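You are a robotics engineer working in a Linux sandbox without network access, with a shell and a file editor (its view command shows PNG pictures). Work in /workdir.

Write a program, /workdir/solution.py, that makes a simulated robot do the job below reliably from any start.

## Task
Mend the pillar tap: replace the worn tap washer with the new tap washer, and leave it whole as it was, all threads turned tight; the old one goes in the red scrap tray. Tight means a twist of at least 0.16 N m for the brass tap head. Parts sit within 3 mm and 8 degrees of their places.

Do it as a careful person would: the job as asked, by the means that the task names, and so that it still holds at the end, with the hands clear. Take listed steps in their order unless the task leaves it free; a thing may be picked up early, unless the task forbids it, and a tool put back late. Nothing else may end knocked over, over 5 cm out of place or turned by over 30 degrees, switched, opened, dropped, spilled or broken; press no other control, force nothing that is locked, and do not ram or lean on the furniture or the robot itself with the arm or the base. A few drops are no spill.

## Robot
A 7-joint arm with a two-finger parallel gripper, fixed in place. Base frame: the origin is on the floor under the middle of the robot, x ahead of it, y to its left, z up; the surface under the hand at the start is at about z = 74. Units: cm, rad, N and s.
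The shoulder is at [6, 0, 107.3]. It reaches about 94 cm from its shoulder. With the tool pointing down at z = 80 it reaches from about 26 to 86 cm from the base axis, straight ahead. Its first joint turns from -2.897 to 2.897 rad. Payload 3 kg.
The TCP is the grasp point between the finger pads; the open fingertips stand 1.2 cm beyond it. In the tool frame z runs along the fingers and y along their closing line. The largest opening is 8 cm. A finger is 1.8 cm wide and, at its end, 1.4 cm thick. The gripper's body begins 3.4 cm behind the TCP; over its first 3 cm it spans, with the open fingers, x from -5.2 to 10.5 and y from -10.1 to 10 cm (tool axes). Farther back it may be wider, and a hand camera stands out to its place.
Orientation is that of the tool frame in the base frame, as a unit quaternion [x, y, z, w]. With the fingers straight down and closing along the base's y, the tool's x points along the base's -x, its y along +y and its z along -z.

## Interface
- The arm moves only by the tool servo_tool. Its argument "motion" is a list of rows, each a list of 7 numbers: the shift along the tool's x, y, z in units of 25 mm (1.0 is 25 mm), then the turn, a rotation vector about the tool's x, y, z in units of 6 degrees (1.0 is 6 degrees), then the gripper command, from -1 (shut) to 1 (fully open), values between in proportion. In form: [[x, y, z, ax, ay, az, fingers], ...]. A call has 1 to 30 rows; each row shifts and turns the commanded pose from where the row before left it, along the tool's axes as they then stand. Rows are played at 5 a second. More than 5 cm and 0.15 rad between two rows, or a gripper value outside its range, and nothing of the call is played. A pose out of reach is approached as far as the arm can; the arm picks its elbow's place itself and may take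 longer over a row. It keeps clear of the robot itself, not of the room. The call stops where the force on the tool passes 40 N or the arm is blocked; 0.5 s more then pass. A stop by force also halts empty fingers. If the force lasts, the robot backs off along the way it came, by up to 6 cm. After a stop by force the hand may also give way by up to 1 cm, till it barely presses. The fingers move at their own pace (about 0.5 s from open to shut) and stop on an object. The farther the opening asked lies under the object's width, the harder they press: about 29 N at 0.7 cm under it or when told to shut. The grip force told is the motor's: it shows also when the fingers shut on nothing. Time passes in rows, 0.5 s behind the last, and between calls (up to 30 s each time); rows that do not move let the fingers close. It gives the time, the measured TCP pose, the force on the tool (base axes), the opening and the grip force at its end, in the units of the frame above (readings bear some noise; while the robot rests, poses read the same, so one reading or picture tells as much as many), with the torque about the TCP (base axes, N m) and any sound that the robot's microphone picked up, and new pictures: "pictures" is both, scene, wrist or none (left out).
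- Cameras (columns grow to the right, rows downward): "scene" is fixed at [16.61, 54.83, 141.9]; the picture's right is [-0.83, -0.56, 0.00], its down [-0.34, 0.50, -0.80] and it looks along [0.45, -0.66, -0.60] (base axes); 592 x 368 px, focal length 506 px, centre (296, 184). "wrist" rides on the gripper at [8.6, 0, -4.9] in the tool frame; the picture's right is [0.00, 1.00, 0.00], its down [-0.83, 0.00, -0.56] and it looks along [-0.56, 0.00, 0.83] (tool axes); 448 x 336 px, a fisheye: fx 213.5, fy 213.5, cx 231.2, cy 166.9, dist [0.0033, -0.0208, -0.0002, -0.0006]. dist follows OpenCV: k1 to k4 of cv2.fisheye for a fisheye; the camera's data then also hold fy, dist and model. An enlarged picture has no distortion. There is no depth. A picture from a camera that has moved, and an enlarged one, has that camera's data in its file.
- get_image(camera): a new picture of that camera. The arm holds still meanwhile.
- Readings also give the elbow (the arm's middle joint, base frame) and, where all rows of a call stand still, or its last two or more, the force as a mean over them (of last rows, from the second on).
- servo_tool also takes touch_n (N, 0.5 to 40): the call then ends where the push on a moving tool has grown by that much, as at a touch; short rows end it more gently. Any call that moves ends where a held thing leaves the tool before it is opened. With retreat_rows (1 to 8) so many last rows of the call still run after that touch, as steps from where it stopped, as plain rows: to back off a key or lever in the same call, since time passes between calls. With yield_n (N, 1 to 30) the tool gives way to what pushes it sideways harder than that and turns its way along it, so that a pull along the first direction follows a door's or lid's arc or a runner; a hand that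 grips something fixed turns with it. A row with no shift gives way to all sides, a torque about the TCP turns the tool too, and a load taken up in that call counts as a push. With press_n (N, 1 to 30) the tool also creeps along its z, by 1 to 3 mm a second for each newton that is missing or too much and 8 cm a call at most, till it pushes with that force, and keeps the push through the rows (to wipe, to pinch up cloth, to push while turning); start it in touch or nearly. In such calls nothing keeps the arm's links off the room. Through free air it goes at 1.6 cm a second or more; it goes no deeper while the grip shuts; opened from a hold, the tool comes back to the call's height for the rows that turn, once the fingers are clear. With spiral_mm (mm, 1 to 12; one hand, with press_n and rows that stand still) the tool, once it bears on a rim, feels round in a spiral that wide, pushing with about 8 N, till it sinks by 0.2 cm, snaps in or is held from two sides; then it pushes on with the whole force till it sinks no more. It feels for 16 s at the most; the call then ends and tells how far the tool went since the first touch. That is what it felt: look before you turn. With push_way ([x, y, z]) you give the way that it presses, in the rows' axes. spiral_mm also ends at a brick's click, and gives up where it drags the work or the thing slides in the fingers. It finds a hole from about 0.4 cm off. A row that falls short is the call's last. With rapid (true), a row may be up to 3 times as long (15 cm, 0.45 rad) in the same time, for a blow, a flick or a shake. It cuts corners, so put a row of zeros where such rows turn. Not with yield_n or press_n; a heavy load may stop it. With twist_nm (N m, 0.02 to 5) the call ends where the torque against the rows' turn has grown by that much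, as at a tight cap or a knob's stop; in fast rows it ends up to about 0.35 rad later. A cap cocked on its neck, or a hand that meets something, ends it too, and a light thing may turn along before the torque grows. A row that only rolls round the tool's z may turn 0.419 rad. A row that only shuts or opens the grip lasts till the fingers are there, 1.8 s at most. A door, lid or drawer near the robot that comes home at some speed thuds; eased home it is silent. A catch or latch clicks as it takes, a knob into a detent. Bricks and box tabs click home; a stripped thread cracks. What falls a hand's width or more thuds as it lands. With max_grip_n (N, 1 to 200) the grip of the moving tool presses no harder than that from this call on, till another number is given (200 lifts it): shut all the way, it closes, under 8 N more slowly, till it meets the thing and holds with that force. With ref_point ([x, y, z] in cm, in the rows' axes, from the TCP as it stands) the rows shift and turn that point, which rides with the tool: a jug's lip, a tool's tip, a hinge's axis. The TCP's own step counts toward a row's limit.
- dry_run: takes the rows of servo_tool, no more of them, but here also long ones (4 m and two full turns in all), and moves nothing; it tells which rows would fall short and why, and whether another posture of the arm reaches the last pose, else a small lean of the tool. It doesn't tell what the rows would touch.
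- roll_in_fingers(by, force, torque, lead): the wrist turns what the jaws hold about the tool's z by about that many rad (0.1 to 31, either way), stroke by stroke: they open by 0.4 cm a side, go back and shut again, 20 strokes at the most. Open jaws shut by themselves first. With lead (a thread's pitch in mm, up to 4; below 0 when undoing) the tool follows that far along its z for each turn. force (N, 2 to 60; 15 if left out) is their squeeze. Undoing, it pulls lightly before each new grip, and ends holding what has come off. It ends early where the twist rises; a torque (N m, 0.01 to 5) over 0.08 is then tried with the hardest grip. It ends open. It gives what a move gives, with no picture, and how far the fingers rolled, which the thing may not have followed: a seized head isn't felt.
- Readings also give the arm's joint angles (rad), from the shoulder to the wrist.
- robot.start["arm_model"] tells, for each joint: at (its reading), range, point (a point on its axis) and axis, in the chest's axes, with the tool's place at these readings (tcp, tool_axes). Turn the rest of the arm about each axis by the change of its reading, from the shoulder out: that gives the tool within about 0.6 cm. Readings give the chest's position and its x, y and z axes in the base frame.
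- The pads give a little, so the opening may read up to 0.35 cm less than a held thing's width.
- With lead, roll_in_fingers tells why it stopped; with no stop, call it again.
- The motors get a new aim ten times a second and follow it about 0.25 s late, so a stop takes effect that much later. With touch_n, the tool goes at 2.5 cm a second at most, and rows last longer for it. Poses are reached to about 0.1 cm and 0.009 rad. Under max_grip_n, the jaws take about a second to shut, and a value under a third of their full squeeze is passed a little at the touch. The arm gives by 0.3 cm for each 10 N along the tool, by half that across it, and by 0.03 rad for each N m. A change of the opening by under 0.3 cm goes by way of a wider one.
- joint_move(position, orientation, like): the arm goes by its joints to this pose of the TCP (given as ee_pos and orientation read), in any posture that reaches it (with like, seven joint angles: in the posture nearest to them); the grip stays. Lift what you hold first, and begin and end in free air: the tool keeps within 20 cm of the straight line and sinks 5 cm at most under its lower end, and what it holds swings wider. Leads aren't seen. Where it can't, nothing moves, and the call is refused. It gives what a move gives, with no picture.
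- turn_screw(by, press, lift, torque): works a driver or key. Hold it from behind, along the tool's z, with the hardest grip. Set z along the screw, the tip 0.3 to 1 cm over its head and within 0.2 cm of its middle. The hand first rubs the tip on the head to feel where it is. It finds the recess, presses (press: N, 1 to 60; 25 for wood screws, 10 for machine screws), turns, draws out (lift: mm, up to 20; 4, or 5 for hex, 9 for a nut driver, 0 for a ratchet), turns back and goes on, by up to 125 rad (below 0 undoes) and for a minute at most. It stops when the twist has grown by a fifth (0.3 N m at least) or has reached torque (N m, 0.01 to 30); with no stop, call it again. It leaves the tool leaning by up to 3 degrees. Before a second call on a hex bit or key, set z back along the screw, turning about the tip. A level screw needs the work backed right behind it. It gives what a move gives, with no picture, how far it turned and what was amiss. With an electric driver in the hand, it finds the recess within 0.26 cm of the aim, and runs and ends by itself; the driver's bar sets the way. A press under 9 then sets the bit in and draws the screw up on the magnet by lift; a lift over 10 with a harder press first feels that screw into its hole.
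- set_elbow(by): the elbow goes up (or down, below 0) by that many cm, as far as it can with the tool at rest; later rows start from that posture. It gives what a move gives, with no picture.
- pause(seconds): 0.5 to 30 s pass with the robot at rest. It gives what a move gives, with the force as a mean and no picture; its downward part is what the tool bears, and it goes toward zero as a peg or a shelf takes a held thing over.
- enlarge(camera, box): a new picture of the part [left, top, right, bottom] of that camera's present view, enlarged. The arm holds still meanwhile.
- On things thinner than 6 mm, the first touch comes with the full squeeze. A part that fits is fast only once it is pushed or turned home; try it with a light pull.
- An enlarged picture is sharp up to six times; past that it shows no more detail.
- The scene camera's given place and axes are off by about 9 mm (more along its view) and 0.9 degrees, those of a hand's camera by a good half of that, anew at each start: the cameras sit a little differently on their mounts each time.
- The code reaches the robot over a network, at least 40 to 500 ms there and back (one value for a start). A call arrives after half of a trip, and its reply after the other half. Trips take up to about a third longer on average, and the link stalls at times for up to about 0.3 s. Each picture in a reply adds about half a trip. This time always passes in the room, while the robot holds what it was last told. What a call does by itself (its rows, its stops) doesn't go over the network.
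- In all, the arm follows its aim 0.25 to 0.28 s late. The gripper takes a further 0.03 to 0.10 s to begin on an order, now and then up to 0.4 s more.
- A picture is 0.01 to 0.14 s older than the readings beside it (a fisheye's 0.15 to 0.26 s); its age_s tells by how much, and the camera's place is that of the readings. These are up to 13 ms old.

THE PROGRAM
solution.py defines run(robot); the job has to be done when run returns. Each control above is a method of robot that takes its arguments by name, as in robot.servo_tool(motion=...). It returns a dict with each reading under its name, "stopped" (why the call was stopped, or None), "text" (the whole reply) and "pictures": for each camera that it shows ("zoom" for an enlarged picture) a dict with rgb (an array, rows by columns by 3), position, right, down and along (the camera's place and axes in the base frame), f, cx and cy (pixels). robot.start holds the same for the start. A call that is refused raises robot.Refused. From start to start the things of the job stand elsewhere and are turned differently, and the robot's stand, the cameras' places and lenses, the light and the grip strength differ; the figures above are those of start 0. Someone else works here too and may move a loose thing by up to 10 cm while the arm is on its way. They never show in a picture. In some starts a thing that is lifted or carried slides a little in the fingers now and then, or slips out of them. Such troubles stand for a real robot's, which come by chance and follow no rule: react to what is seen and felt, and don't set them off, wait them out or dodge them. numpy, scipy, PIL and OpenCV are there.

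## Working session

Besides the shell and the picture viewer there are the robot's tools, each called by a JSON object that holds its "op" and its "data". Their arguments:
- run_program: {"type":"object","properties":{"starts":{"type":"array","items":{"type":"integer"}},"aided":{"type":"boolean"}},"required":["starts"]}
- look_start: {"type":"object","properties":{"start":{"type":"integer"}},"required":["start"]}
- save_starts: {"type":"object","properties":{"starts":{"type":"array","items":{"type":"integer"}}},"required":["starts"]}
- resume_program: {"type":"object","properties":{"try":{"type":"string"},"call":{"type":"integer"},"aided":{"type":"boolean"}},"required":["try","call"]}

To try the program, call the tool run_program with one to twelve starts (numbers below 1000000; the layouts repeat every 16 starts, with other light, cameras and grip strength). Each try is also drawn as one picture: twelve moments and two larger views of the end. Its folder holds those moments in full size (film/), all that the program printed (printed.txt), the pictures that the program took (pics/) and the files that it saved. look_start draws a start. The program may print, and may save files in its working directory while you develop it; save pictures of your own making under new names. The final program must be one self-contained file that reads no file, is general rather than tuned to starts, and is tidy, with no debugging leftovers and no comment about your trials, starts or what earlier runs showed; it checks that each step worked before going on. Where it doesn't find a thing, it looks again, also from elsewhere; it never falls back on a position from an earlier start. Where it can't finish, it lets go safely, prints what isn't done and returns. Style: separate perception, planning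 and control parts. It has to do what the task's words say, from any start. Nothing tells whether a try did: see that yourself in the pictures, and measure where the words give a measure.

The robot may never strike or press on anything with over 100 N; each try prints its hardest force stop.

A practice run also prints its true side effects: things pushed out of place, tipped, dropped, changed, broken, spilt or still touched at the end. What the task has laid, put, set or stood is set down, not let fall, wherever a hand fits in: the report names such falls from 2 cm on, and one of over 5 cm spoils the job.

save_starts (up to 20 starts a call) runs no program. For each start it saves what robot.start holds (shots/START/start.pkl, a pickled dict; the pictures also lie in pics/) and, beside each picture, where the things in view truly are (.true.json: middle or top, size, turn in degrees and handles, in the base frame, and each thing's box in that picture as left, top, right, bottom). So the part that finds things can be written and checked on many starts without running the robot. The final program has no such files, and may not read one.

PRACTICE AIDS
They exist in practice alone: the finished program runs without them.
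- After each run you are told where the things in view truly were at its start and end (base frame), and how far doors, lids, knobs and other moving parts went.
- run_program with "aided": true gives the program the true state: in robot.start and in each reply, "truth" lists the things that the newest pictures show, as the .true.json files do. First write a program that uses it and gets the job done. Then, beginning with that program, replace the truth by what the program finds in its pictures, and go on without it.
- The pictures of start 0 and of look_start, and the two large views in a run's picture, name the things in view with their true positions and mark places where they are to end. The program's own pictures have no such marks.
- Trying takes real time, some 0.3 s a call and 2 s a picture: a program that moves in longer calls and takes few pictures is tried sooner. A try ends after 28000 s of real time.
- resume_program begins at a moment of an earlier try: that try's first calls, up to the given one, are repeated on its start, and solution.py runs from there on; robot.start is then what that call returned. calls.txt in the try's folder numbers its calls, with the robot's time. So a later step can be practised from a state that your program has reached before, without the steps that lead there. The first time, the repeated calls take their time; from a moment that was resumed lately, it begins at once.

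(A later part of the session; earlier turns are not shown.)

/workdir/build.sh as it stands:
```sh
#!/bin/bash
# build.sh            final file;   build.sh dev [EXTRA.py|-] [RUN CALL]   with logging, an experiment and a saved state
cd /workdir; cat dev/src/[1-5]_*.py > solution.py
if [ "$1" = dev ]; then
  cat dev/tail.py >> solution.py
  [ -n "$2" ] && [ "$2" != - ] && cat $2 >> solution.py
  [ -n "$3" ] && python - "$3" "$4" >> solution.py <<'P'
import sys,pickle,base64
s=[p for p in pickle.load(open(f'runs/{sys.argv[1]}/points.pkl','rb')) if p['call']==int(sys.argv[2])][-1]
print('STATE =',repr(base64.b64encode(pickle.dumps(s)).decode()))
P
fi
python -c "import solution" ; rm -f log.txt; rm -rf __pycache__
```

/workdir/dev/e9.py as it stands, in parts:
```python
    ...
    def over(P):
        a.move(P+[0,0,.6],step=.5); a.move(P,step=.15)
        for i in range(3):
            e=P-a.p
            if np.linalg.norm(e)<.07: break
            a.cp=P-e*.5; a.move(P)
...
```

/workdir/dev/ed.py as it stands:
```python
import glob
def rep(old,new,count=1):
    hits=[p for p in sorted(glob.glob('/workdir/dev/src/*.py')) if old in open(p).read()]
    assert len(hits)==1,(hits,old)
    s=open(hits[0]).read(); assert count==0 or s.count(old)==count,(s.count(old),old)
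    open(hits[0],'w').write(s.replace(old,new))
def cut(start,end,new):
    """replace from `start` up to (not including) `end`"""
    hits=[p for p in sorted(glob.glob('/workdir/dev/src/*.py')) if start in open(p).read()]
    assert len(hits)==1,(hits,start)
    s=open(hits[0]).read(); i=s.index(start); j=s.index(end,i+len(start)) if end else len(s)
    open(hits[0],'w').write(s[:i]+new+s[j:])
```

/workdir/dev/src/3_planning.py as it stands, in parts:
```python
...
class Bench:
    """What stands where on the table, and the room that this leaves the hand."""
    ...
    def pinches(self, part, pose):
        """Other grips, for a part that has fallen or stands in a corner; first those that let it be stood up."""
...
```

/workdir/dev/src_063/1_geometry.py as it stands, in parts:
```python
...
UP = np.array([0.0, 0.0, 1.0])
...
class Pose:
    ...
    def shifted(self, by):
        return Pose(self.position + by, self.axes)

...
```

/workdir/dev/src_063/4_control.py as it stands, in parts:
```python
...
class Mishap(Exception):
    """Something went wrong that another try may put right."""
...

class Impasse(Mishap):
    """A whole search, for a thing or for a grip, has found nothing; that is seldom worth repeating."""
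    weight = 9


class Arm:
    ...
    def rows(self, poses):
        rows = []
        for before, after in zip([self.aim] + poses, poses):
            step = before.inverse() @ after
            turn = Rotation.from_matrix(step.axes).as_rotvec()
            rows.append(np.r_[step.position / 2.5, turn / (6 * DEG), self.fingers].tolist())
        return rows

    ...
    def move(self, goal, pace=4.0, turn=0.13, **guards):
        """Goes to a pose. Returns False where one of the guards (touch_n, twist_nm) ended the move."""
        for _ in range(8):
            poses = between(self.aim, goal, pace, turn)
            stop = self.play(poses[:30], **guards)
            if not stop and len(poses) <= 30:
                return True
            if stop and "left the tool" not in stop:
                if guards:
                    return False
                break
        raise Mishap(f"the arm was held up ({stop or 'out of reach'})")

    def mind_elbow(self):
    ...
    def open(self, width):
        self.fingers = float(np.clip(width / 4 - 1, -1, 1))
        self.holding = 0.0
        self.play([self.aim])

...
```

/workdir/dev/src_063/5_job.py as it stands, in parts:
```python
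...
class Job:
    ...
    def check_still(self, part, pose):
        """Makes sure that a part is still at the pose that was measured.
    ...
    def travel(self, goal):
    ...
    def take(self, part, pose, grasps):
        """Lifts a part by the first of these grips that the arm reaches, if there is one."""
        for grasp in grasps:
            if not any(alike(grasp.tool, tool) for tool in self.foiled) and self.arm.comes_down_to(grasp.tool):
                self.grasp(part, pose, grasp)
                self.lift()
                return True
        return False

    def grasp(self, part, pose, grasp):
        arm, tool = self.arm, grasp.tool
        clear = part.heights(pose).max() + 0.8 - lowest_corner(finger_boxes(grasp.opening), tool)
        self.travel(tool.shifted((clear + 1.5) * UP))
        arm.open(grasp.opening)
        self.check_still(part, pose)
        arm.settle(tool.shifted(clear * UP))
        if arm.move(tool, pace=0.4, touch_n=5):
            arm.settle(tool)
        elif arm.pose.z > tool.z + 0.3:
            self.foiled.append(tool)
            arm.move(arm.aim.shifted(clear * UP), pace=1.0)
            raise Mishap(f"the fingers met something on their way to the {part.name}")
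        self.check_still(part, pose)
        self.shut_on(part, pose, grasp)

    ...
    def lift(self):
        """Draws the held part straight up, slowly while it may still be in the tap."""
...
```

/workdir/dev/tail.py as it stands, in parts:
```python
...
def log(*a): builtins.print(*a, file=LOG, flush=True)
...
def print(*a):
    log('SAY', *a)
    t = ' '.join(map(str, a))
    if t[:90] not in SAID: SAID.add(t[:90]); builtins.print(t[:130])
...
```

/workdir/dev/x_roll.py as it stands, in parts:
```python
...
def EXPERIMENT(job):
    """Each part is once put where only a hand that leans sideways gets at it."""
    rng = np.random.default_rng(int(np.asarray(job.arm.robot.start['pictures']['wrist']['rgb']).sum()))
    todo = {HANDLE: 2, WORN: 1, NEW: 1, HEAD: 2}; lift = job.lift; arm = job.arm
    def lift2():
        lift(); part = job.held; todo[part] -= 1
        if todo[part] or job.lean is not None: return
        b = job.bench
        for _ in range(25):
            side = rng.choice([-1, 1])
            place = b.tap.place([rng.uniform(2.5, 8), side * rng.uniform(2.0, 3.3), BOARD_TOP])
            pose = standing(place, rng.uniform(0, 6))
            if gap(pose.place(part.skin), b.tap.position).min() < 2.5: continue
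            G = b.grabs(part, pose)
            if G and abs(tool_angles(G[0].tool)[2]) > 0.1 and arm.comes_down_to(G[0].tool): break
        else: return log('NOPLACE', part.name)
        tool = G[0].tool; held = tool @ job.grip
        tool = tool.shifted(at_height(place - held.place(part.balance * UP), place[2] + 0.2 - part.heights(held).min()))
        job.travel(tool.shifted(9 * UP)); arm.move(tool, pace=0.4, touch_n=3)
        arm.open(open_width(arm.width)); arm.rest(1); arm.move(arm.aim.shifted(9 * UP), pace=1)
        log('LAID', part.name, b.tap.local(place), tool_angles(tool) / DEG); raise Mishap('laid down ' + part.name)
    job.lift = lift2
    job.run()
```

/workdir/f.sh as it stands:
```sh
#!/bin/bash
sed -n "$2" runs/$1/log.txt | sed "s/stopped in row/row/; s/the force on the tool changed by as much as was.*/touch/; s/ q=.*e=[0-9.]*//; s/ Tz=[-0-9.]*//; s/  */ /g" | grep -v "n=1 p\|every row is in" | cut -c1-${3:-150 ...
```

```bash
cd /workdir && for s in 5 10 2; do echo "== $s"; n=$(grep -n LAID runs/067_start$s/log.txt | head -1 | cut -d: -f1); ./f.sh 067_start$s "$((n-4)),$((n+32))p" 170; done; grep -h "LAID\|GRAB\|PINCH\|NOPLACE" runs/067_start{0,6,7}/log.txt | cut -c1-150
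```

```text
== 5
 248 n=20 p=[62.48 29.28 88.32] a=[187.2 30. 6.9] F=[0.8, -0.1, -1.2] w=0.81 g=25.3 
 249 n=23 {'touch_n': 3} p=[62.44 29.21 79.38] a=[187.3 29.9 7. ] F=[0.7, 0.1, -0.2] w=0.81 g=24.7 row 23: touch
 252 n=9 p=[62.43 29.25 88.4 ] a=[187.3 29.9 7. ] F=[0.1, -0.2, 0.1] w=2.22 g=0.0 
LAID worn washer [ 4.93 -3.16 1.8 ] [187.5 30. 7. ]
SAY While trying to put the worn washer in the scrap tray: laid down worn washer
STEP put the worn washer in the scrap tray POINT call=252 t=327.6
 253 n=23 p=[60.67 28.4 88.24] a=[25.2 -0.2 -0.2] F=[-0.5, 0.1, -0.4] w=2.22 g=0.0 
 257 n=4 p=[64.85 28.3 86.89] a=[54.7 0.1 -0.1] F=[0.2, 0.4, 0.5] w=8.01 g=0.1 
 261 n=13 p=[64.48 30.96 88.98] a=[-35.6 -0.2 0.1] F=[0.3, -0.2, 1.1] w=8.01 g=0.0 
ESTs worn washer at call 263 [64.41 29.07 76.13] err=[0. 0.07 0.13] tilt=0.3/0 dyaw=-1.2 match=0.95 1.2s
 264 n=5 p=[46.85 30.27 89.41] a=[-59. 0.1 0.1] F=[0.5, 0.0, -0.9] w=8.01 g=0.0 
PINCH worn washer at [0. 0. 3.3] angles [ 0. -25. 0.] then [ 0. -25.]
 268 n=9 p=[64.57 29.27 86.91] a=[ 0.1 -25. -0. ] F=[-0.2, 0.1, -0.1] w=8.01 g=0.1 
SAY While trying to put the worn washer in the scrap tray: the arm was held up (row 1: the force on the tool passed its limit at 40 N (the readings are from after the sto
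STEP put the worn washer in the scrap tray POINT call=269 t=351.5
 271 n=6 p=[62.73 30.42 86.95] a=[-35.9 -0.1 -0.3] F=[0.1, -0.3, -1.1] w=8.01 g=0.0 
 274 n=13 p=[63.24 27.25 87. ] a=[54.1 0.3 0. ] F=[0.9, -0.2, 1.0] w=8.01 g=0.2 
ESTt worn washer at call 276 [64.39 29.09 76.14] err=[-0.02 0.1 0.14] tilt=0.3/0 dyaw=-5.9 match=0.96 0.1s
 277 n=16 p=[46.75 30.53 87.14] a=[-59.2 -0.4 -0.2] F=[0.5, 0.4, -0.9] w=8.01 g=0.1 
PINCH worn washer at [0. 0. 3.3] angles [ 0. -25. 0.] then [ 0. -25.]
 280 n=9 p=[64.5 29.19 87.2 ] a=[ -0.1 -25. -0.6] F=[0.2, -0.5, 0.0] w=8.01 g=0.0 
SAY While trying to put the worn washer in the scrap tray: the arm was held up (row 1: the force on the tool passed its limit at 40 N (the readings are from after the sto
STEP put the worn washer in the scrap tray POINT call=281 t=368.6
 283 n=6 p=[62.7 30.2 87.04] a=[-35.7 0.1 -0. ] F=[-0.8, 0.5, 0.9] w=8.01 g=0.1 
 286 n=13 p=[63.14 27.5 87.09] a=[54.3 0.1 -0.4] F=[-0.7, -0.9, -0.5] w=8.01 g=0.0 
ESTt worn washer at call 288 [64.41 29.08 76.1 ] err=[-0. 0.09 0.1 ] tilt=0.4/0 dyaw=-6.1 match=0.97 0.1s
== 10
 262 n=9 p=[52.25 50.23 88.54] a=[ 60. -22.1 -13.8] F=[0.0, 0.5, -0.4] w=0.78 g=28.3 
 263 n=23 {'touch_n': 3} p=[52.2 50.19 79.61] a=[ 60.1 -22. -13.9] F=[0.4, 0.3, 0.7] w=0.8 g=27.8 
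 266 n=9 p=[52.24 50.29 88.65] a=[ 60.1 -22. -13.9] F=[0.3, -0.1, 0.0] w=2.2 g=0.0 
LAID new washer [ 5.87 -3.17 1.8 ] [ 60. -22.5 -14. ]
SAY While trying to put the new washer in: laid down new washer
STEP put the new washer in POINT call=266 t=489.4
 267 n=5 p=[50.63 48.86 88.63] a=[43.6 0.2 0.3] F=[-0.9, 0.7, -0.2] w=2.2 g=0.1 
 271 n=4 p=[54.39 50.05 87.18] a=[73.4 0.4 0.2] F=[0.6, -0.3, -0.3] w=7.99 g=0.0 
 275 n=13 p=[53.03 52.56 88.57] a=[-16.8 0.1 -0.2] F=[0.5, -0.2, 0.2] w=7.99 g=0.0 
ESTs new washer at call 278 [53.64 50.89 76.09] err=[-0.07 -0.01 0.09] tilt=0.2/0 dyaw=-4.9 match=0.91 1.1s
 279 n=12 p=[53.08 37.87 87.22] a=[66.3 0.4 -0.2] F=[-0.7, 0.0, -0.3] w=7.99 g=0.2 
PINCH new washer at [0. 0. 3.3] angles [ 45. -25. 0.] then [ 0. -25.]
 282 n=5 p=[53.6 50.87 87.18] a=[ 44.8 -24.6 -0. ] F=[0.2, -0.2, -0.7] w=7.99 g=0.1 
SAY While trying to put the new washer in: the arm was held up (row 1: the force on the tool passed its limit at 40 N (the readings are from after the stop); the commande
STEP put the new washer in POINT call=283 t=516.9
 285 n=6 p=[51.64 50.44 87.08] a=[13.2 -0.3 -0.3] F=[0.7, 0.2, 0.2] w=7.99 g=0.0 
 288 n=13 p=[54.07 49.02 87.1 ] a=[103.4 0.4 -0.3] F=[0.2, 0.3, 0.3] w=7.99 g=0.2 
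ESTt new washer at call 290 [53.65 50.89 76.06] err=[-0.06 -0.01 0.06] tilt=0.4/0 dyaw=-5.9 match=0.91 0.1s
PINCH new washer at [0. 0. 3.3] angles [ 45. -25. 0.] then [ 0. -25.]
 292 n=9 p=[53.69 50.92 87.16] a=[ 44.7 -24.8 -0.2] F=[0.0, 0.6, 0.2] w=7.99 g=0.2 
SAY While trying to put the new washer in: the arm was held up (row 1: the force on the tool passed its limit at 40 N (the readings are from after the stop); the commande
STEP put the new washer in POINT call=293 t=534.0
 295 n=6 p=[53.01 48.93 87.17] a=[73.4 0. -0.3] F=[-0.8, -0.4, 0.6] w=7.99 g=0.1 
 298 n=13 p=[51.73 51.53 87.04] a=[-16.9 -0.2 0.1] F=[-0.5, 0.1, 0.6] w=7.99 g=0.1 
ESTt new washer at call 300 [53.65 50.9 76.07] err=[-0.06 -0.01 0.07] tilt=0.1/0 dyaw=4.7 match=0.90 0.1s
== 2
 269 n=10 p=[54.6 40.98 88.42] a=[ 52.4 -30.1 7.2] F=[-1.1, 0.0, -0.5] w=0.8 g=27.2 
 270 n=23 {'touch_n': 3} p=[54.54 41.15 79.49] a=[ 52.4 -30.1 7.1] F=[-0.7, -0.9, 0.8] w=0.8 g=26.5 row 23: touch
 273 n=9 p=[54.45 41.14 88.36] a=[ 52.4 -30. 7.2] F=[0.7, 0.2, 0.0] w=2.18 g=0.0 
LAID new washer [ 7.94 -3.16 1.8 ] [ 52.5 -30. 7. ]
SAY While trying to put the new washer in: laid down new washer
STEP put the new washer in POINT call=273 t=424.8
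 274 n=5 p=[52.83 39.81 88.39] a=[37.1 0. -0.1] F=[0.4, 0.6, 0.2] w=2.18 g=0.2 
 281 n=13 p=[57.71 42.67 87.01] a=[128.2 0.3 -0.2] F=[0.3, -0.3, 0.2] w=8.0 g=0.0 
ESTs new washer at call 283 [55.37 42.9 76.11] err=[ 0.07 -0.01 0.11] tilt=0.4/0 dyaw=4.5 match=0.93 1.1s
 284 n=22 p=[55.95 34.56 87.02] a=[-29.8 -0.4 0.1] F=[0.2, -0.1, 0.8] w=8.0 g=0.0 
SAY While trying to put the new washer in: the hand doesn't fit round the new washer
STEP put the new washer in POINT call=285 t=441.7
 286 n=3 p=[53.51 43.44 87.05] a=[-22.3 -0.3 -0.3] F=[0.9, -1.1, 0.1] w=8.0 g=0.1 
 289 n=13 p=[54.53 41.04 86.97] a=[67.7 0.2 -0.1] F=[-0.6, -0.7, 0.7] w=8.0 g=0.1 
ESTt new washer at call 291 [55.38 42.93 76.05] err=[0.08 0.03 0.05] tilt=0.1/0 dyaw=4.9 match=0.90 0.1s
SAY While trying to put the new washer in: the hand doesn't fit round the new washer
STEP put the new washer in POINT call=291 t=455.9
 295 n=13 p=[53.55 43.71 87.07] a=[-22.3 -0.1 0. ] F=[-0.6, -1.1, 0.5] w=8.0 g=0.0 
ESTt new washer at call 297 [55.39 42.93 76.05] err=[0.09 0.03 0.05] tilt=0.1/0 dyaw=-5.4 match=0.90 0.1s
SAY While trying to put the new washer in: the hand doesn't fit round the new washer
STEP put the new washer in POINT call=297 t=469.3
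 298 n=10 p=[ 53.46 43.64 106.05] a=[-22. -0.1 0. ] F=[0.5, 0.2, 0.2] w=8.0 g=0.1 
SAY Not done: put the new washer in; screw the head in tight; push the handle on; see that the worn washer is still in the tray
NOPLACE worn washer
LAID new washer [ 6.   -3.24  1.8 ] [ 15.  -22.5 -14. ]
PINCH new washer at [0.  0.  3.3] angles [  0. -25.   0.] then [  0. -25.]
NOPLACE tap head
LAID handle [ 6.13 -3.29  1.8 ] [ 15.  -22.5 -14. ]
PINCH handle at [-1.73 -1.73  1.65] angles [ 55. -34.  -0.] then [  0.02 -32.5 ]
PINCH handle at [-1.73 -1.73  1.65] angles [ 56. -34.   0.] then [  0.02 -32.5 ]
LAID worn washer [ 7.16 -3.25  1.8 ] [ 67.5 -22.5 -14. ]
PINCH worn washer at [0.  0.  3.3] angles [ 45. -25.   0.] then [  0. -25.]
NOPLACE new washer
NOPLACE tap head
NOPLACE handle
NOPLACE worn washer
NOPLACE new washer
NOPLACE tap head
LAID handle [ 7.48 -2.99  1.8 ] [ 15. -30.  14.]
PINCH handle at [-1.98 -1.98  1.65] angles [ 59. -34.   0.] then [  0.02 -32.5 ]
PINCH handle at [-1.98 -1.98  1.65] angles [ 59. -34.   0.] then [  0.02 -32.5 ]
```

View /workdir/runs/067_start10/film.png

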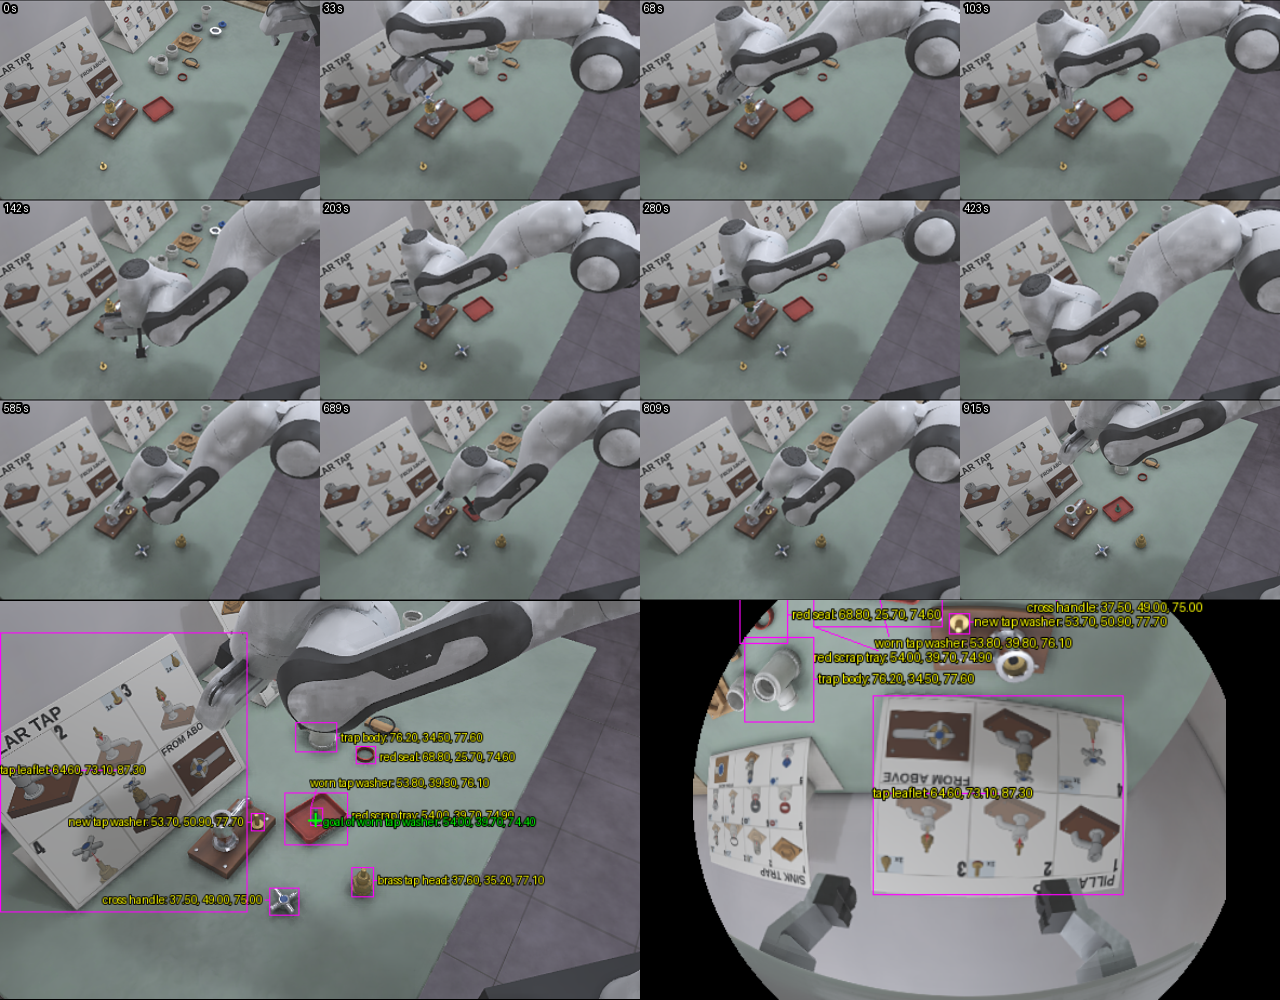

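```bash
cd /workdir && python - <<'E'
import sys; sys.path.insert(0,'dev')
from ed import *
rep('''class Impasse(Mishap):''','''class Knock(Mishap):
    """The arm has met something; that isn't to happen over and over."""
    weight = 5


class Impasse(Mishap):''')
rep('''                if guards:
                    return False
                break
        raise Mishap(f"the arm was held up ({stop or 'out of reach'})")
''','''                if guards:
                    return False
                raise Knock(f"the arm was held up ({stop})")
        raise Mishap("the arm doesn't get to its goal")
''')
rep('''        self.travel(tool.shifted((clear + 1.5) * UP))
        arm.open(grasp.opening)
        self.check_still(part, pose)
''','''        arm.open(grasp.opening)
        self.travel(tool.shifted((clear + 1.5) * UP))
        self.check_still(part, pose)
''')
rep('''                self.grasp(part, pose, grasp)
                self.lift()
                return True
''','''                try:
                    self.grasp(part, pose, grasp)
                except Knock:
                    self.foiled.append(grasp.tool)
                    raise
                self.lift()
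                return True
''')
E
python - <<'E'
s=open('/workdir/dev/x_roll.py').read()
s=s.replace("raise Mishap('laid down ' + part.name)","force.add(part); raise Mishap('laid down ' + part.name)")
s=s.replace("    job.lift = lift2\n","""    job.lift = lift2; force = set(); pinches = Bench.pinches
    def none_once(b, part, pose):
        if part in force and rng.random() < 0.6: force.discard(part); return []
        force.discard(part); return pinches(b, part, pose)
    Bench.pinches = none_once
""")
open('/workdir/dev/x_roll.py','w').write(s)
E
bash build.sh dev dev/x_roll.py
```

```text
(no output)
```

{"op": "run_program", "data": {"starts": [5,10,0,1,4,8], "aided": true}}

```text
start 5: the program ran to its end; ended at 1057 s after 791 calls; force stops 0; side effects: none; picture: runs/068_start5/film.png
truly, at the start (base frame, cm): new tap washer middle [77.5, 23.4, 75.7], turned -39.0 degrees; brass tap head middle [66.8, 34.0, 85.1], turned -90.0 degrees; cross handle middle [66.8, 34.0, 88.2], turned -90.0 degrees; scrap tray top [47.5, 28.6, 74.4], turned 103.0 degrees
truly, at the end (base frame, cm): brass tap head middle [66.8, 34.0, 85.1], turned -91.0 degrees; cross handle middle [66.8, 34.0, 88.2], turned 180.0 degrees; worn tap washer middle [47.5, 28.8, 76.1], turned 170.0 degrees; scrap tray top [47.5, 28.6, 74.4], turned 103.0 degrees; red scrap tray middle [47.5, 28.6, 74.9], turned 103.0 degrees; red seal middle [56.8, -0.5, 74.6], turned -90.0 degrees; trap body middle [68.2, 0.5, 77.6], turned 0.0 degrees
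While trying to put the worn washer in the scrap tray: laid down worn washer
While trying to put the worn washer in the scrap tray: the hand doesn't fit round the worn washer
While trying to put the new washer in: laid down new washer
While trying to put the new washer in: the fingers met something on their way to the new washer
While trying to put the new washer in: the new washer has moved
While trying to push the handle on: laid down handle
While trying to push the handle on: the hand doesn't fit round the handle
While trying to push the handle on: the handle has moved
The tap is mended.

start 10: the program ran to its end; ended at 1151 s after 652 calls; force stops 0; side effects: none; picture: runs/068_start10/film.png
truly, at the start (base frame, cm): new tap washer middle [34.7, 62.3, 75.7], turned -127.0 degrees; brass tap head middle [51.5, 57.1, 85.1], turned -45.0 degrees; cross handle middle [51.5, 57.1, 88.2], turned -45.0 degrees; scrap tray top [54.0, 39.6, 74.4], turned -64.0 degrees
truly, at the end (base frame, cm): brass tap head middle [51.5, 57.1, 85.1], turned -46.0 degrees; cross handle middle [51.5, 57.1, 88.2], turned -135.0 degrees; worn tap washer middle [53.9, 39.8, 76.1], turned -64.0 degrees; scrap tray top [54.0, 39.6, 74.4], turned -64.0 degrees; red scrap tray middle [54.0, 39.6, 74.9], turned -64.0 degrees; trap body middle [76.2, 34.5, 77.6], turned 45.0 degrees; red seal middle [68.8, 25.7, 74.6], turned -45.0 degrees; tap leaflet middle [64.6, 73.1, 87.3], turned -51.0 degrees; black sealing ring middle [76.2, 19.7, 75.2], turned -45.0 degrees; seal rest middle [76.2, 19.7, 74.5], turned -45.0 degrees; trap bottom middle [83.3, 26.7, 76.6], turned -45.0 degrees
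While trying to put the new washer in: the new washer has moved
While trying to put the new washer in: laid down new washer
While trying to push the handle on: laid down handle
While trying to push the handle on: the handle has moved
The tap is mended.

start 0: the program ran to its end; ended at 929 s after 674 calls; force stops 0; side effects: none; picture: runs/068_start0/film.png
truly, at the start (base frame, cm): new tap washer middle [49.8, 14.9, 75.7], turned 68.0 degrees; brass tap head middle [66.8, 9.0, 85.1], turned -90.0 degrees; cross handle middle [66.8, 9.0, 88.2], turned -90.0 degrees; scrap tray top [53.3, 2.9, 74.4], turned -118.0 degrees; red scrap tray middle [53.3, 2.9, 74.9], turned -118.0 degrees; red seal middle [56.8, -25.5, 74.6], turned -90.0 degrees; trap body middle [68.2, -24.5, 77.6], turned 0.0 degrees
truly, at the end (base frame, cm): brass tap head middle [66.8, 9.0, 85.1], turned -91.0 degrees; cross handle middle [66.8, 9.0, 88.2], turned -91.0 degrees; worn tap washer middle [53.1, 3.2, 76.1], turned -44.0 degrees; scrap tray top [53.3, 3.0, 74.4], turned -118.0 degrees; red scrap tray middle [53.3, 3.0, 74.9], turned -118.0 degrees; trap body middle [68.2, -24.5, 77.6], turned 0.0 degrees; red seal middle [56.8, -25.5, 74.6], turned -90.0 degrees; tap leaflet middle [88.3, 1.8, 87.3], turned -78.0 degrees
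While trying to put the worn washer in the scrap tray: laid down worn washer
While trying to put the new washer in: laid down new washer
While trying to put the new washer in: the hand doesn't fit round the new washer
While trying to push the handle on: laid down handle
While trying to push the handle on: the hand doesn't fit round the handle
While trying to push the handle on: the handle has moved
The tap is mended.

start 1: the program ran to its end; ended at 995 s after 632 calls; force stops 0; side effects: none; picture: runs/068_start1/film.png
truly, at the start (base frame, cm): new tap washer middle [62.8, 23.5, 75.7], turned -51.0 degrees; brass tap head middle [66.8, 14.0, 85.1], turned -90.0 degrees; cross handle middle [66.8, 14.0, 88.2], turned -90.0 degrees; scrap tray top [61.9, -5.3, 74.4], turned -117.0 degrees
truly, at the end (base frame, cm): brass tap head middle [66.8, 14.0, 85.1], turned -90.0 degrees; cross handle middle [66.8, 14.0, 88.2], turned -89.0 degrees; worn tap washer middle [61.9, -5.4, 76.1], turned -45.0 degrees; scrap tray top [61.9, -5.4, 74.4], turned -117.0 degrees; red scrap tray middle [61.9, -5.4, 74.9], turned -117.0 degrees; trap body middle [68.2, -19.5, 77.6], turned 0.0 degrees; tap leaflet middle [86.8, 4.2, 87.3], turned -86.0 degrees; red seal middle [56.8, -20.5, 74.6], turned -90.0 degrees; trap bottom middle [67.8, -30.0, 76.6], turned -90.0 degrees; black sealing ring middle [57.8, -30.0, 75.2], turned -90.0 degrees; seal rest middle [57.8, -30.0, 74.5], turned -90.0 degrees
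While trying to put the worn washer in the scrap tray: laid down worn washer
While trying to put the worn washer in the scrap tray: the part slipped out of the fingers
While trying to put the new washer in: laid down new washer
While trying to put the new washer in: the hand doesn't fit round the new washer
While trying to put the new washer in: the part slipped out of the fingers
The tap is mended.

start 4: the program ran to its end; ended at 1028 s after 646 calls; force stops 0; side effects: none; picture: runs/068_start4/film.png
truly, at the start (base frame, cm): new tap washer middle [45.9, 43.9, 75.7], turned -61.0 degrees; brass tap head middle [47.9, 53.6, 85.1], turned -45.0 degrees; cross handle middle [47.9, 53.6, 88.2], turned -45.0 degrees; scrap tray top [61.6, 43.3, 74.4], turned -49.0 degrees; red seal middle [65.3, 22.1, 74.6], turned -45.0 degrees; trap body middle [72.6, 30.9, 77.6], turned 45.0 degrees; red scrap tray middle [61.6, 43.3, 74.9], turned -49.0 degrees; black sealing ring middle [72.7, 16.1, 75.2], turned -45.0 degrees; seal rest middle [72.7, 16.1, 74.5], turned -45.0 degrees
truly, at the end (base frame, cm): brass tap head middle [47.9, 53.6, 85.1], turned -44.0 degrees; cross handle middle [47.9, 53.6, 88.2], turned -45.0 degrees; worn tap washer middle [61.6, 43.4, 76.1], turned 41.0 degrees; scrap tray top [61.7, 43.3, 74.4], turned -49.0 degrees; red scrap tray middle [61.7, 43.3, 74.9], turned -49.0 degrees; trap body middle [72.6, 30.9, 77.6], turned 45.0 degrees; red seal middle [65.3, 22.1, 74.6], turned -45.0 degrees; tap leaflet middle [57.9, 74.1, 87.3], turned -40.0 degrees; trap bottom middle [79.8, 23.2, 76.6], turned -45.0 degrees; black sealing ring middle [72.7, 16.1, 75.2], turned -45.0 degrees; seal rest middle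 [72.7, 16.1, 74.5], turned -45.0 degrees
While trying to put the worn washer in the scrap tray: laid down worn washer
While trying to put the worn washer in the scrap tray: the hand doesn't fit round the worn washer
While trying to screw the head in tight: the part slipped out of the fingers
While trying to push the handle on: laid down handle
While trying to push the handle on: the handle has moved
The tap is mended.

start 8: the program ran to its end; ended at 974 s after 668 calls; force stops 0; side effects: none; picture: runs/068_start8/film.png
truly, at the start (base frame, cm): new tap washer middle [41.3, 54.6, 75.7], turned 171.0 degrees; brass tap head middle [51.5, 50.1, 85.1], turned -45.0 degrees; cross handle middle [51.5, 50.1, 88.2], turned -45.0 degrees; scrap tray top [49.2, 35.3, 74.4], turned -40.0 degrees; red scrap tray middle [49.2, 35.3, 74.9], turned -40.0 degrees; red seal middle [68.8, 18.6, 74.6], turned -45.0 degrees
truly, at the end (base frame, cm): brass tap head middle [51.5, 50.1, 85.1], turned -47.0 degrees; cross handle middle [51.5, 50.1, 88.2], turned 135.0 degrees; worn tap washer middle [49.1, 35.3, 76.1], turned -54.0 degrees; scrap tray top [49.2, 35.3, 74.4], turned -40.0 degrees; red scrap tray middle [49.2, 35.3, 74.9], turned -40.0 degrees; tap leaflet middle [64.1, 60.4, 87.3], turned -50.0 degrees; trap body middle [76.2, 27.4, 77.6], turned 45.0 degrees; red seal middle [68.8, 18.6, 74.6], turned -45.0 degrees
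While trying to put the new washer in: laid down new washer
While trying to put the new washer in: the hand doesn't fit round the new washer
While trying to push the handle on: laid down handle
While trying to push the handle on: the hand doesn't fit round the handle
While trying to push the handle on: the handle has moved
While trying to push the handle on: the part slipped out of the fingers
The tap is mended.
```

```bash
cd /workdir && for s in 5 10 0 1 4 8; do echo "== $s"; grep -h "LAID\|GRAB\|PINCH\|SAY" runs/068_start$s/log.txt | grep -v "laid down" | sed 's/While trying to//' | cut -c1-130; done; n=$(grep -n "fingers met" runs/068_start5/log.txt | head -1 | cut -d: -f1); ./f.sh 068_start5 "$((n-12)),$((n+3))p" 170
```

```text
== 5
LAID worn washer [ 4.93 -3.16  1.8 ] [187.5  30.    7. ]
SAY  put the worn washer in the scrap tray: the hand doesn't fit round the worn washer
PINCH worn washer at [0.  0.  3.3] angles [  0. -25.   0.] then [  0. -25.]
LAID new washer [ 6.17 -3.25  1.8 ] [  7.5 -30.   -7. ]
GRAB open 3.7 new washer at [0.   0.   2.29] angles [ 15. -30. -14.] then [  0.38 -30.  ]
SAY  put the new washer in: the fingers met something on their way to the new washer
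PINCH new washer at [0.  0.  3.3] angles [180.  23.   0.] then [ 0.02 22.5 ]
SAY  put the new washer in: the new washer has moved
PINCH new washer at [0.  0.  3.3] angles [  0. -25.   0.] then [  0. -25.]
LAID handle [ 7.99 -2.95  1.8 ] [  7.5 -30.   -7. ]
SAY  push the handle on: the hand doesn't fit round the handle
PINCH handle at [-1.98  1.98  1.62] angles [ 44. -25.   0.] then [  0. -25.]
SAY  push the handle on: the handle has moved
PINCH handle at [-1.98  1.98  1.62] angles [ 44. -25.   0.] then [  0. -25.]
SAY The tap is mended.
== 10
SAY  put the new washer in: the new washer has moved
LAID new washer [ 5.87 -3.17  1.8 ] [ 60.  -22.5 -14. ]
PINCH new washer at [0.  0.  3.3] angles [ 45. -25.   0.] then [  0. -25.]
LAID handle [ 6.98 -3.06  1.8 ] [ 52.5 -30.   14. ]
PINCH handle at [ 1.98 -1.98  1.62] angles [100. -25.   0.] then [  0. -25.]
SAY  push the handle on: the handle has moved
PINCH handle at [ 1.98 -1.98  1.62] angles [101. -25.   0.] then [  0. -25.]
SAY The tap is mended.
== 0
LAID worn washer [ 6.83 -3.12  1.8 ] [ 22.5 -22.5 -14. ]
PINCH worn washer at [0.  0.  3.3] angles [  0. -25.   0.] then [  0. -25.]
LAID new washer [ 6.89 -3.09  1.8 ] [ 22.5 -22.5 -14. ]
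SAY  put the new washer in: the hand doesn't fit round the new washer
PINCH new washer at [0.  0.  3.3] angles [  0. -25.   0.] then [  0. -25.]
LAID handle [ 6.76 -3.13  1.8 ] [ 15.  -22.5 -14. ]
SAY  push the handle on: the hand doesn't fit round the handle
PINCH handle at [-1.8  -2.07  1.46] angles [ 58.51 -34.     0.  ] then [  0.35 -25.  ]
SAY  push the handle on: the handle has moved
SAY The tap is mended.
== 1
LAID worn washer [ 6.71 -3.29  1.8 ] [ 15.  -22.5 -14. ]
PINCH worn washer at [0.  0.  3.3] angles [  0. -25.   0.] then [  0. -25.]
SAY  put the worn washer in the scrap tray: the part slipped out of the fingers
LAID new washer [ 7.09 -3.18  1.8 ] [ 22.5 -22.5 -14. ]
SAY  put the new washer in: the hand doesn't fit round the new washer
PINCH new washer at [0.  0.  3.3] angles [  0. -25.   0.] then [  0. -25.]
SAY  put the new washer in: the part slipped out of the fingers
PINCH new washer at [1.28 0.02 2.89] angles [ 90.92 -34.     0.  ] then [ 0.35 62.5 ]
SAY The tap is mended.
== 4
LAID worn washer [ 6.89 -3.27  1.8 ] [ 67.5 -22.5 -14. ]
SAY  put the worn washer in the scrap tray: the hand doesn't fit round the worn washer
PINCH worn washer at [0.  0.  3.3] angles [ 45. -25.   0.] then [  0. -25.]
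SAY  screw the head in tight: the part slipped out of the fingers
PINCH tap head at [0.53 0.3  4.2 ] angles [136.18  40.     0.  ] then [  0.84 -47.5 ]
LAID handle [ 7.13 -3.15  1.8 ] [ 52.5 -30.   14. ]
PINCH handle at [ 1.98 -1.98  1.65] angles [ 97. -34.   0.] then [  0.02 -32.5 ]
SAY  push the handle on: the handle has moved
PINCH handle at [ 1.98 -1.98  1.65] angles [ 97. -34.   0.] then [  0.02 -32.5 ]
SAY The tap is mended.
== 8
LAID new washer [ 6.59 -3.29  1.8 ] [ 60.  -22.5 -14. ]
SAY  put the new washer in: the hand doesn't fit round the new washer
PINCH new washer at [0.  0.  3.3] angles [ 45. -25.   0.] then [  0. -25.]
LAID handle [ 7.41 -2.96  1.8 ] [ 60.  -22.5 -14. ]
SAY  push the handle on: the hand doesn't fit round the handle
PINCH handle at [ 1.98 -1.98  1.65] angles [ 99. -34.   0.] then [  0.02 -32.5 ]
SAY  push the handle on: the handle has moved
PINCH handle at [ 1.98 -1.98  1.65] angles [ 99. -34.   0.] then [  0.02 -32.5 ]
SAY  push the handle on: the part slipped out of the fingers
PINCH handle at [-1.74 -1.74  0.11] angles [136.65  50.     0.  ] then [  0.99 -50.  ]
SAY The tap is mended.
 324 n=4 p=[63.97 27.13 86.89] a=[-7.3 0.2 0.2] F=[-0.5, -0.6, 0.6] w=8.01 g=0.0 
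 327 n=13 p=[65.62 25.06 86.99] a=[82.5 -0.4 -0.1] F=[-0.3, -0.2, 0.0] w=8.01 g=0.1 
ESTs new washer at call 329 [64.28 27.91 76.08] err=[0.07 0.11 0.08] tilt=0.5/0 dyaw=-4.2 match=0.90 0.8s
GRAB open 3.7 new washer at [0. 0. 2.29] angles [ 15. -30. -14.] then [ 0.38 -30. ]
 332 n=11 p=[64.32 27.8 87.07] a=[ 14.8 -29.9 -13.5] F=[0.6, -0.2, -1.3] w=3.67 g=0.0 
 still 0.92
 336 n=3 p=[64.29 27.88 82.39] a=[ 15.1 -29.9 -13.9] F=[-1.1, -0.3, 0.4] w=3.67 g=0.0 
 337 n=11 {'touch_n': 5} p=[64.23 27.89 79.88] a=[ 15.1 -29.9 -13.9] F=[-0.4, -0.4, 0.2] w=3.67 g=0.1 row 9: touch
 338 n=5 p=[64.27 27.73 83.96] a=[ 15.1 -29.9 -13.9] F=[0.5, 0.1, 0.8] w=3.67 g=0.1 
SAY While trying to put the new washer in: the fingers met something on their way to the new washer
STEP put the new washer in POINT call=338 t=459.1
 340 n=7 p=[63.13 26.27 87.03] a=[53.5 -0.3 0.1] F=[-0.2, -0.2, 0.7] w=3.67 g=0.0 
```

```bash
cd /workdir && for v in 043 045 051; do echo "== $v"; sed -n '/def unscrew/,/def screw_in/p' dev/src_$v/5_job.py; done; cat dev/x_bind.py; ls runs | cut -d_ -f1 | uniq -c | tr '\n' ' '; grep -l "passed its limit" runs/0[3-6]*/log.txt runs/0[3-6]*/printed.txt | tr '\n' ' '
```

```text
== 043
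    def unscrew(self, pose):
        """Undoes the head by half turns, till a light pull lifts it."""
        for _ in range(12):
            tool = self.grip_hexagon(pose, -40 * DEG)
            self.arm.move(screwed(tool, 179.9 * DEG), turn=0.2)
            pose = screwed(pose, np.pi)
            if self.lifts_freely():
                return
        raise Mishap("the head doesn't come out")

    def screw_in(self, pose):
== 045
    def unscrew(self, pose):
        """Undoes the head by half turns, till a light pull lifts it. Near the thread's end, it pulls more often."""
        for _ in range(12):
            tool = self.grip_hexagon(pose, -40 * DEG)
            near_end = pose.z - self.homes[HEAD].z > 2.2 * THREAD_PITCH
            for angle in np.linspace(0, STROKE, 7) if near_end else [STROKE]:
                self.arm.move(screwed(tool, angle), turn=0.2)
                if self.lifts_freely():
                    return
            pose = screwed(pose, STROKE)
        raise Mishap("the head doesn't come out")

    def screw_in(self, pose):
== 051
    def unscrew(self, pose):
        """Undoes the head by half turns, till a light pull lifts it. Near the thread's end, it pulls more often."""
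        for _ in range(12):
            tool = self.grip_hexagon(pose, -40 * DEG)
            near_end = pose.z - self.homes[HEAD].z > 2.2 * THREAD_PITCH
            for angle in np.linspace(0, STROKE, 7) if near_end else [STROKE]:
                self.arm.move(screwed(tool, angle), turn=0.2)
                if self.lifts_freely():
                    return
            pose = screwed(pose, STROKE)
        raise Mishap("the head doesn't come out")

    def screw_in(self, pose):
def EXPERIMENT(job):
    arm = job.arm
    job.persist('a', job.find_tap); job.persist('b', job.take_handle_off)
    pose = job.locate(HEAD); job.homes[HEAD] = standing(job.bench.tap.position + HEAD.seat * UP, pose.yaw)
    job.unscrew(pose)
    for trial in range(6):
        if job.held:
            arm.move(arm.aim.shifted(3.0 * UP), pace=0.3)
            arm.fingers = (arm.width + 0.45) / 4 - 1; arm.holding = 0; job.held = None
            arm.move(arm.aim); arm.rest(1.0); arm.open(5); arm.move(arm.aim.shifted(3 * UP))
            job.bench.parts[HEAD] = standing(job.bench.tap.position + (HEAD.seat + 0.6) * UP)
        pose = job.locate(HEAD)
        if not job.in_thread(pose): break
        tool = job.grip_hexagon(pose, -40 * DEG)
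        log('TRIAL', trial, 'free?', job.lifts_freely())
        start = arm.aim; z0 = arm.pose.z
        for angle in (0, 2, 4, -10, -20, 0, 4):
            for up in (0.15, 0.3, 0.45):
                arm.move(start.turned(angle * DEG * UP).shifted(up * UP))
            if arm.pose.z > z0 + 0.3: log('FREE at', angle); break
        else:
            log('STUCK'); job.release()
    arm.open(5); arm.move(arm.aim.shifted(6 * UP))
      1 002       1 003       1 004       1 005       1 006       1 007       1 008       1 009       1 010       2 011      12 012       1 013       1 014       1 015       1 016       1 017       1 018       1 019       1 020       8 021       1 022       1 023       1 024       1 025       1 026       1 027      12 028       1 029      12 030      12 031      12 032      12 033      12 034       1 035       1 036       1 037       1 038       1 039      12 040      12 041      12 042      12 043       8 044       6 045       1 046       3 047       1 048       3 049       4 050      12 051       6 052       4 053       1 054       1 055       1 056      12 057       2 058       1 059      12 060      12 061      12 062      12 063       1 064       1 065       1 066       6 067       6 068 runs/043_start12/log.txt runs/043_start8/log.txt runs/044_start4/log.txt runs/058_start162/log.txt runs/061_start186/log.txt runs/067_start10/log.txt runs/067_start5/log.txt runs/043_start12/printed.txt runs/043_start8/printed.txt runs/057_start166/printed.txt runs/063_start216/printed.txt runs/065_start216/printed.txt runs/067_start10/printed.txt 
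```

```bash
cd /workdir && cat > dev/turns.py <<'E'
import glob,re,sys,numpy as np
for d in sorted(sum((glob.glob(f'runs/{r}_start*') for r in sys.argv[1:]),[])):
    try: L=open(d+'/log.txt').read().split('\n')
    except Exception: continue
    i=next((k for k,l in enumerate(L) if l.startswith('STEP take the head out')),None)
    if i is None: continue
    tot=0; last=None; rows=[]
    for l in L[i+1:]:
        if l.startswith('STEP'): break
        m=re.search(r'p=\[(.*?)\] a=\[(.*?)\] F=\[(.*?)\].* w=(\S+) g=(\S+)',l)
        if not m: continue
        p=np.array(m[1].split(),float); a=float(m[2].split()[0]); g=float(m[5]); F=np.array(m[3].split(','),float)
        if g>15 and last is not None and last[1]>15: tot+=a-last[0]
        last=(a,g)
        if g>15: rows.append((round(tot),float(p[2]),F))
        if g>15 and p[2]>86.3: break
    at=[r for r in rows if 1090<r[0]<1105]
    print(d[5:],int(d.split('start')[1])%16,round(tot),'g',last[1],[(r[1],r[2].tolist()) for r in at[:2]])
E
python dev/turns.py 044 045 046 047 048 049 050 060 061 062 064 067 068
```

```text
044_start1 1 1098 g 37.1 [(85.99, [-0.7, 0.4, -2.0]), (86.45, [-0.8, -0.2, -2.6])]
044_start12 12 1098 g 34.2 [(85.98, [-1.7, 0.1, -1.3]), (86.52, [0.7, 0.0, -1.7])]
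044_start13 13 1099 g 34.3 [(86.01, [0.9, -0.1, -1.7]), (86.44, [1.0, -0.2, -0.9])]
044_start2 2 1099 g 39.7 [(86.03, [0.0, 0.0, -2.0]), (86.53, [1.1, -0.4, -1.5])]
044_start4 4 1098 g 42.0 [(86.04, [-1.1, 0.5, -1.9]), (86.41, [-0.1, 0.4, -2.5])]
044_start5 5 1098 g 34.9 [(85.91, [-9.0, -3.4, -2.6]), (86.49, [0.6, 0.1, -2.2])]
044_start6 6 1097 g 34.9 [(86.02, [-0.2, -0.1, -1.6]), (86.57, [-0.2, 0.6, -1.8])]
044_start9 9 1097 g 41.4 [(85.98, [1.1, 0.0, -2.0]), (86.52, [-0.4, -0.1, -1.7])]
045_start0 0 1097 g 28.7 [(85.75, [2.5, -4.3, 0.6]), (86.25, [-0.8, -0.4, -2.2])]
045_start10 10 1098 g 40.8 [(85.85, [10.4, 0.3, -1.8]), (86.19, [3.0, 0.0, -3.4])]
045_start11 11 1098 g 37.8 [(85.8, [2.6, -0.6, 0.4]), (86.11, [1.2, 0.4, -2.3])]
045_start7 7 1099 g 31.3 [(85.79, [1.5, 3.9, 1.0]), (85.98, [2.6, 4.3, -3.1])]
045_start8 8 1098 g 29.0 [(85.84, [1.8, 8.8, 0.7]), (86.25, [-1.2, 1.2, -3.0])]
047_start0 0 1098 g 28.7 [(85.87, [-4.2, -5.5, 2.6]), (86.02, [-3.1, -4.1, -3.1])]
047_start11 11 1097 g 38.0 [(85.75, [2.4, -0.7, -0.1]), (86.16, [-0.2, -0.1, -1.5])]
047_start7 7 1098 g 31.0 [(85.79, [8.0, 6.1, -1.7]), (86.23, [-0.2, -0.3, -2.8])]
050_start0 0 1098 g 28.9 [(85.84, [2.4, -2.7, -1.0]), (86.39, [-0.1, 0.1, -1.5])]
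050_start11 11 1099 g 37.2 [(85.8, [4.6, -3.4, 0.0]), (86.33, [0.5, -0.2, -2.3])]
050_start7 7 1098 g 31.1 [(85.76, [-0.7, 0.8, 0.3]), (86.3, [-0.4, 0.3, -2.3])]
050_start8 8 1098 g 29.3 [(85.81, [-1.1, 0.7, -1.7]), (86.43, [1.4, -0.2, -2.4])]
060_start171 11 1099 g 27.2 [(85.83, [-0.5, 0.5, -1.4]), (86.42, [-0.3, -1.1, -2.1])]
060_start172 12 1098 g 26.8 [(85.97, [-5.5, -12.5, 1.8]), (86.7, [-0.9, -0.7, -1.9])]
060_start173 13 1099 g 32.8 [(86.07, [-0.1, -0.8, -1.5]), (86.86, [-0.5, -0.9, -1.5])]
060_start174 14 1099 g 41.3 [(85.75, [-0.6, 1.3, -0.4]), (86.26, [0.8, -0.1, -1.3])]
060_start175 15 1100 g 33.5 [(85.87, [0.0, 0.0, -1.8]), (86.24, [0.1, -0.2, -2.2])]
060_start176 0 1098 g 28.9 [(85.96, [-3.9, -2.5, -0.5]), (86.67, [-0.5, -0.5, -2.8])]
060_start177 1 1098 g 41.5 [(85.97, [-0.7, 0.8, -2.1]), (86.55, [0.6, 0.3, -1.4])]
060_start178 2 1098 g 36.9 [(85.76, [-0.8, -1.1, 1.2]), (86.42, [-0.8, 0.3, -3.3])]
060_start179 3 1098 g 35.4 [(85.94, [0.0, 0.3, -2.4]), (86.72, [-0.1, -0.5, -1.1])]
060_start180 4 1099 g 42.8 [(85.87, [5.0, 2.5, -0.6]), (86.54, [-0.4, -0.4, -2.7])]
060_start181 5 1099 g 32.5 [(85.75, [-0.2, -2.5, -1.3]), (86.34, [-1.0, -0.5, -1.5])]
060_start182 6 1100 g 42.6 [(85.81, [-0.7, -0.6, -1.5]), (86.58, [0.3, 0.1, -2.0])]
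061_start183 7 1099 g 37.3 [(85.79, [-1.6, 2.7, -2.6]), (86.33, [-0.3, 0.5, -0.7])]
061_start184 8 1099 g 30.0 [(86.0, [-2.3, -0.4, -1.7]), (86.69, [0.2, -0.3, -2.6])]
061_start185 9 1098 g 32.0 [(85.7, [-1.6, -1.3, -1.4]), (86.32, [0.4, 0.9, -2.2])]
061_start186 10 1099 g 32.2 [(85.9, [0.0, -0.9, -1.6]), (86.36, [1.0, 0.0, -2.2])]
061_start187 11 1099 g 28.8 [(85.86, [0.1, 1.0, -2.6]), (86.47, [0.1, 0.0, -2.0])]
061_start188 12 1098 g 43.6 [(85.95, [0.8, -1.0, 0.4]), (86.5, [0.4, 1.0, -1.9])]
061_start189 13 1100 g 34.3 [(85.98, [-0.5, -4.6, -1.4]), (86.72, [-0.2, -0.3, -1.6])]
061_start190 14 1097 g 34.5 [(85.76, [-2.7, -8.1, 2.6]), (86.39, [0.2, -0.3, -2.2])]
061_start191 15 1099 g 27.5 [(85.87, [-0.9, -2.2, -1.4]), (86.46, [0.6, 0.2, -1.6])]
061_start192 0 1098 g 33.4 [(85.98, [-2.1, 0.3, -0.3]), (86.68, [0.4, -0.1, -2.6])]
061_start193 1 1099 g 41.4 [(86.04, [-0.7, -0.4, -1.0]), (86.77, [0.4, 0.4, -1.4])]
061_start194 2 1099 g 42.0 [(85.98, [0.1, 1.8, -2.0]), (86.6, [0.2, -0.8, -2.0])]
062_start195 3 1098 g 42.1 [(85.76, [-0.4, -0.1, 0.1]), (86.29, [-0.3, 0.5, -2.3])]
062_start196 4 1099 g 35.9 [(85.81, [-1.9, 2.9, -1.6]), (86.39, [0.3, 0.9, -1.4])]
062_start197 5 1100 g 41.2 [(85.85, [0.4, -0.8, -0.6]), (86.43, [-0.6, -0.1, -1.4])]
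062_start198 6 1099 g 25.9 [(85.83, [-1.7, 1.7, -2.4]), (86.49, [0.5, -0.2, -2.1])]
062_start199 7 1100 g 39.8 [(85.86, [-1.1, 1.7, -1.9]), (86.43, [0.1, -0.3, -1.6])]
062_start200 8 1099 g 32.0 [(85.86, [-0.9, 0.2, -2.4]), (86.5, [0.4, -0.2, -1.4])]
062_start201 9 1098 g 35.1 [(85.83, [1.8, -2.0, 0.4]), (86.37, [-0.2, -0.2, -1.9])]
062_start202 10 1098 g 36.2 [(86.08, [0.2, -0.2, -2.0]), (86.81, [0.7, -0.3, -1.7])]
062_start203 11 1098 g 41.1 [(85.83, [-6.1, -1.0, 0.2]), (86.34, [-0.1, 0.6, -2.4])]
062_start204 12 1097 g 43.5 [(85.84, [-3.4, -1.9, -2.3]), (86.54, [0.2, 0.9, -1.9])]
062_start205 13 1098 g 35.4 [(85.89, [-6.5, -2.5, -1.5]), (86.65, [-0.2, 0.0, -2.4])]
062_start206 14 1098 g 26.1 [(85.89, [-1.0, -2.4, -2.2]), (86.41, [0.1, -0.2, -1.0])]
064_start216 8 1099 g 37.9 [(85.89, [1.2, -0.2, -1.8]), (86.55, [0.2, -1.0, -1.8])]
067_start0 0 1099 g 29.1 [(85.93, [-0.5, -3.2, -3.0]), (86.68, [0.1, -0.2, -2.0])]
067_start10 10 1099 g 40.9 [(85.79, [-0.4, 1.1, -2.5]), (86.29, [0.5, 0.4, -2.2])]
067_start2 2 1098 g 39.8 [(85.91, [-0.8, 0.4, -2.2]), (86.56, [0.1, 0.2, -1.9])]
067_start5 5 1099 g 34.4 [(85.86, [-6.9, -5.6, -3.0]), (86.36, [0.2, -0.4, -2.3])]
067_start6 6 1099 g 35.1 [(85.87, [0.7, -1.4, -1.5]), (86.4, [-0.5, 0.6, -2.0])]
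067_start7 7 1100 g 30.9 [(85.76, [1.7, 1.1, 0.0]), (86.23, [0.2, -0.4, -1.7])]
068_start0 0 1099 g 28.9 [(85.91, [1.5, -1.8, -0.4]), (86.56, [0.0, 0.4, -1.5])]
068_start1 1 1099 g 37.0 [(85.8, [-1.6, 2.3, 0.2]), (86.36, [0.0, -0.1, -2.4])]
068_start10 10 1099 g 40.1 [(85.91, [-0.5, -0.4, -2.1]), (86.47, [0.0, 0.2, -2.2])]
068_start4 4 1098 g 42.3 [(85.84, [-3.1, -2.6, -1.7]), (86.4, [-1.5, -0.4, -2.1])]
068_start5 5 1098 g 34.6 [(85.91, [2.0, 0.1, -2.0]), (86.49, [0.0, 0.2, -1.3])]
068_start8 8 1099 g 29.2 [(85.8, [3.5, 1.9, -1.7]), (86.44, [0.0, -0.2, -1.9])]
```

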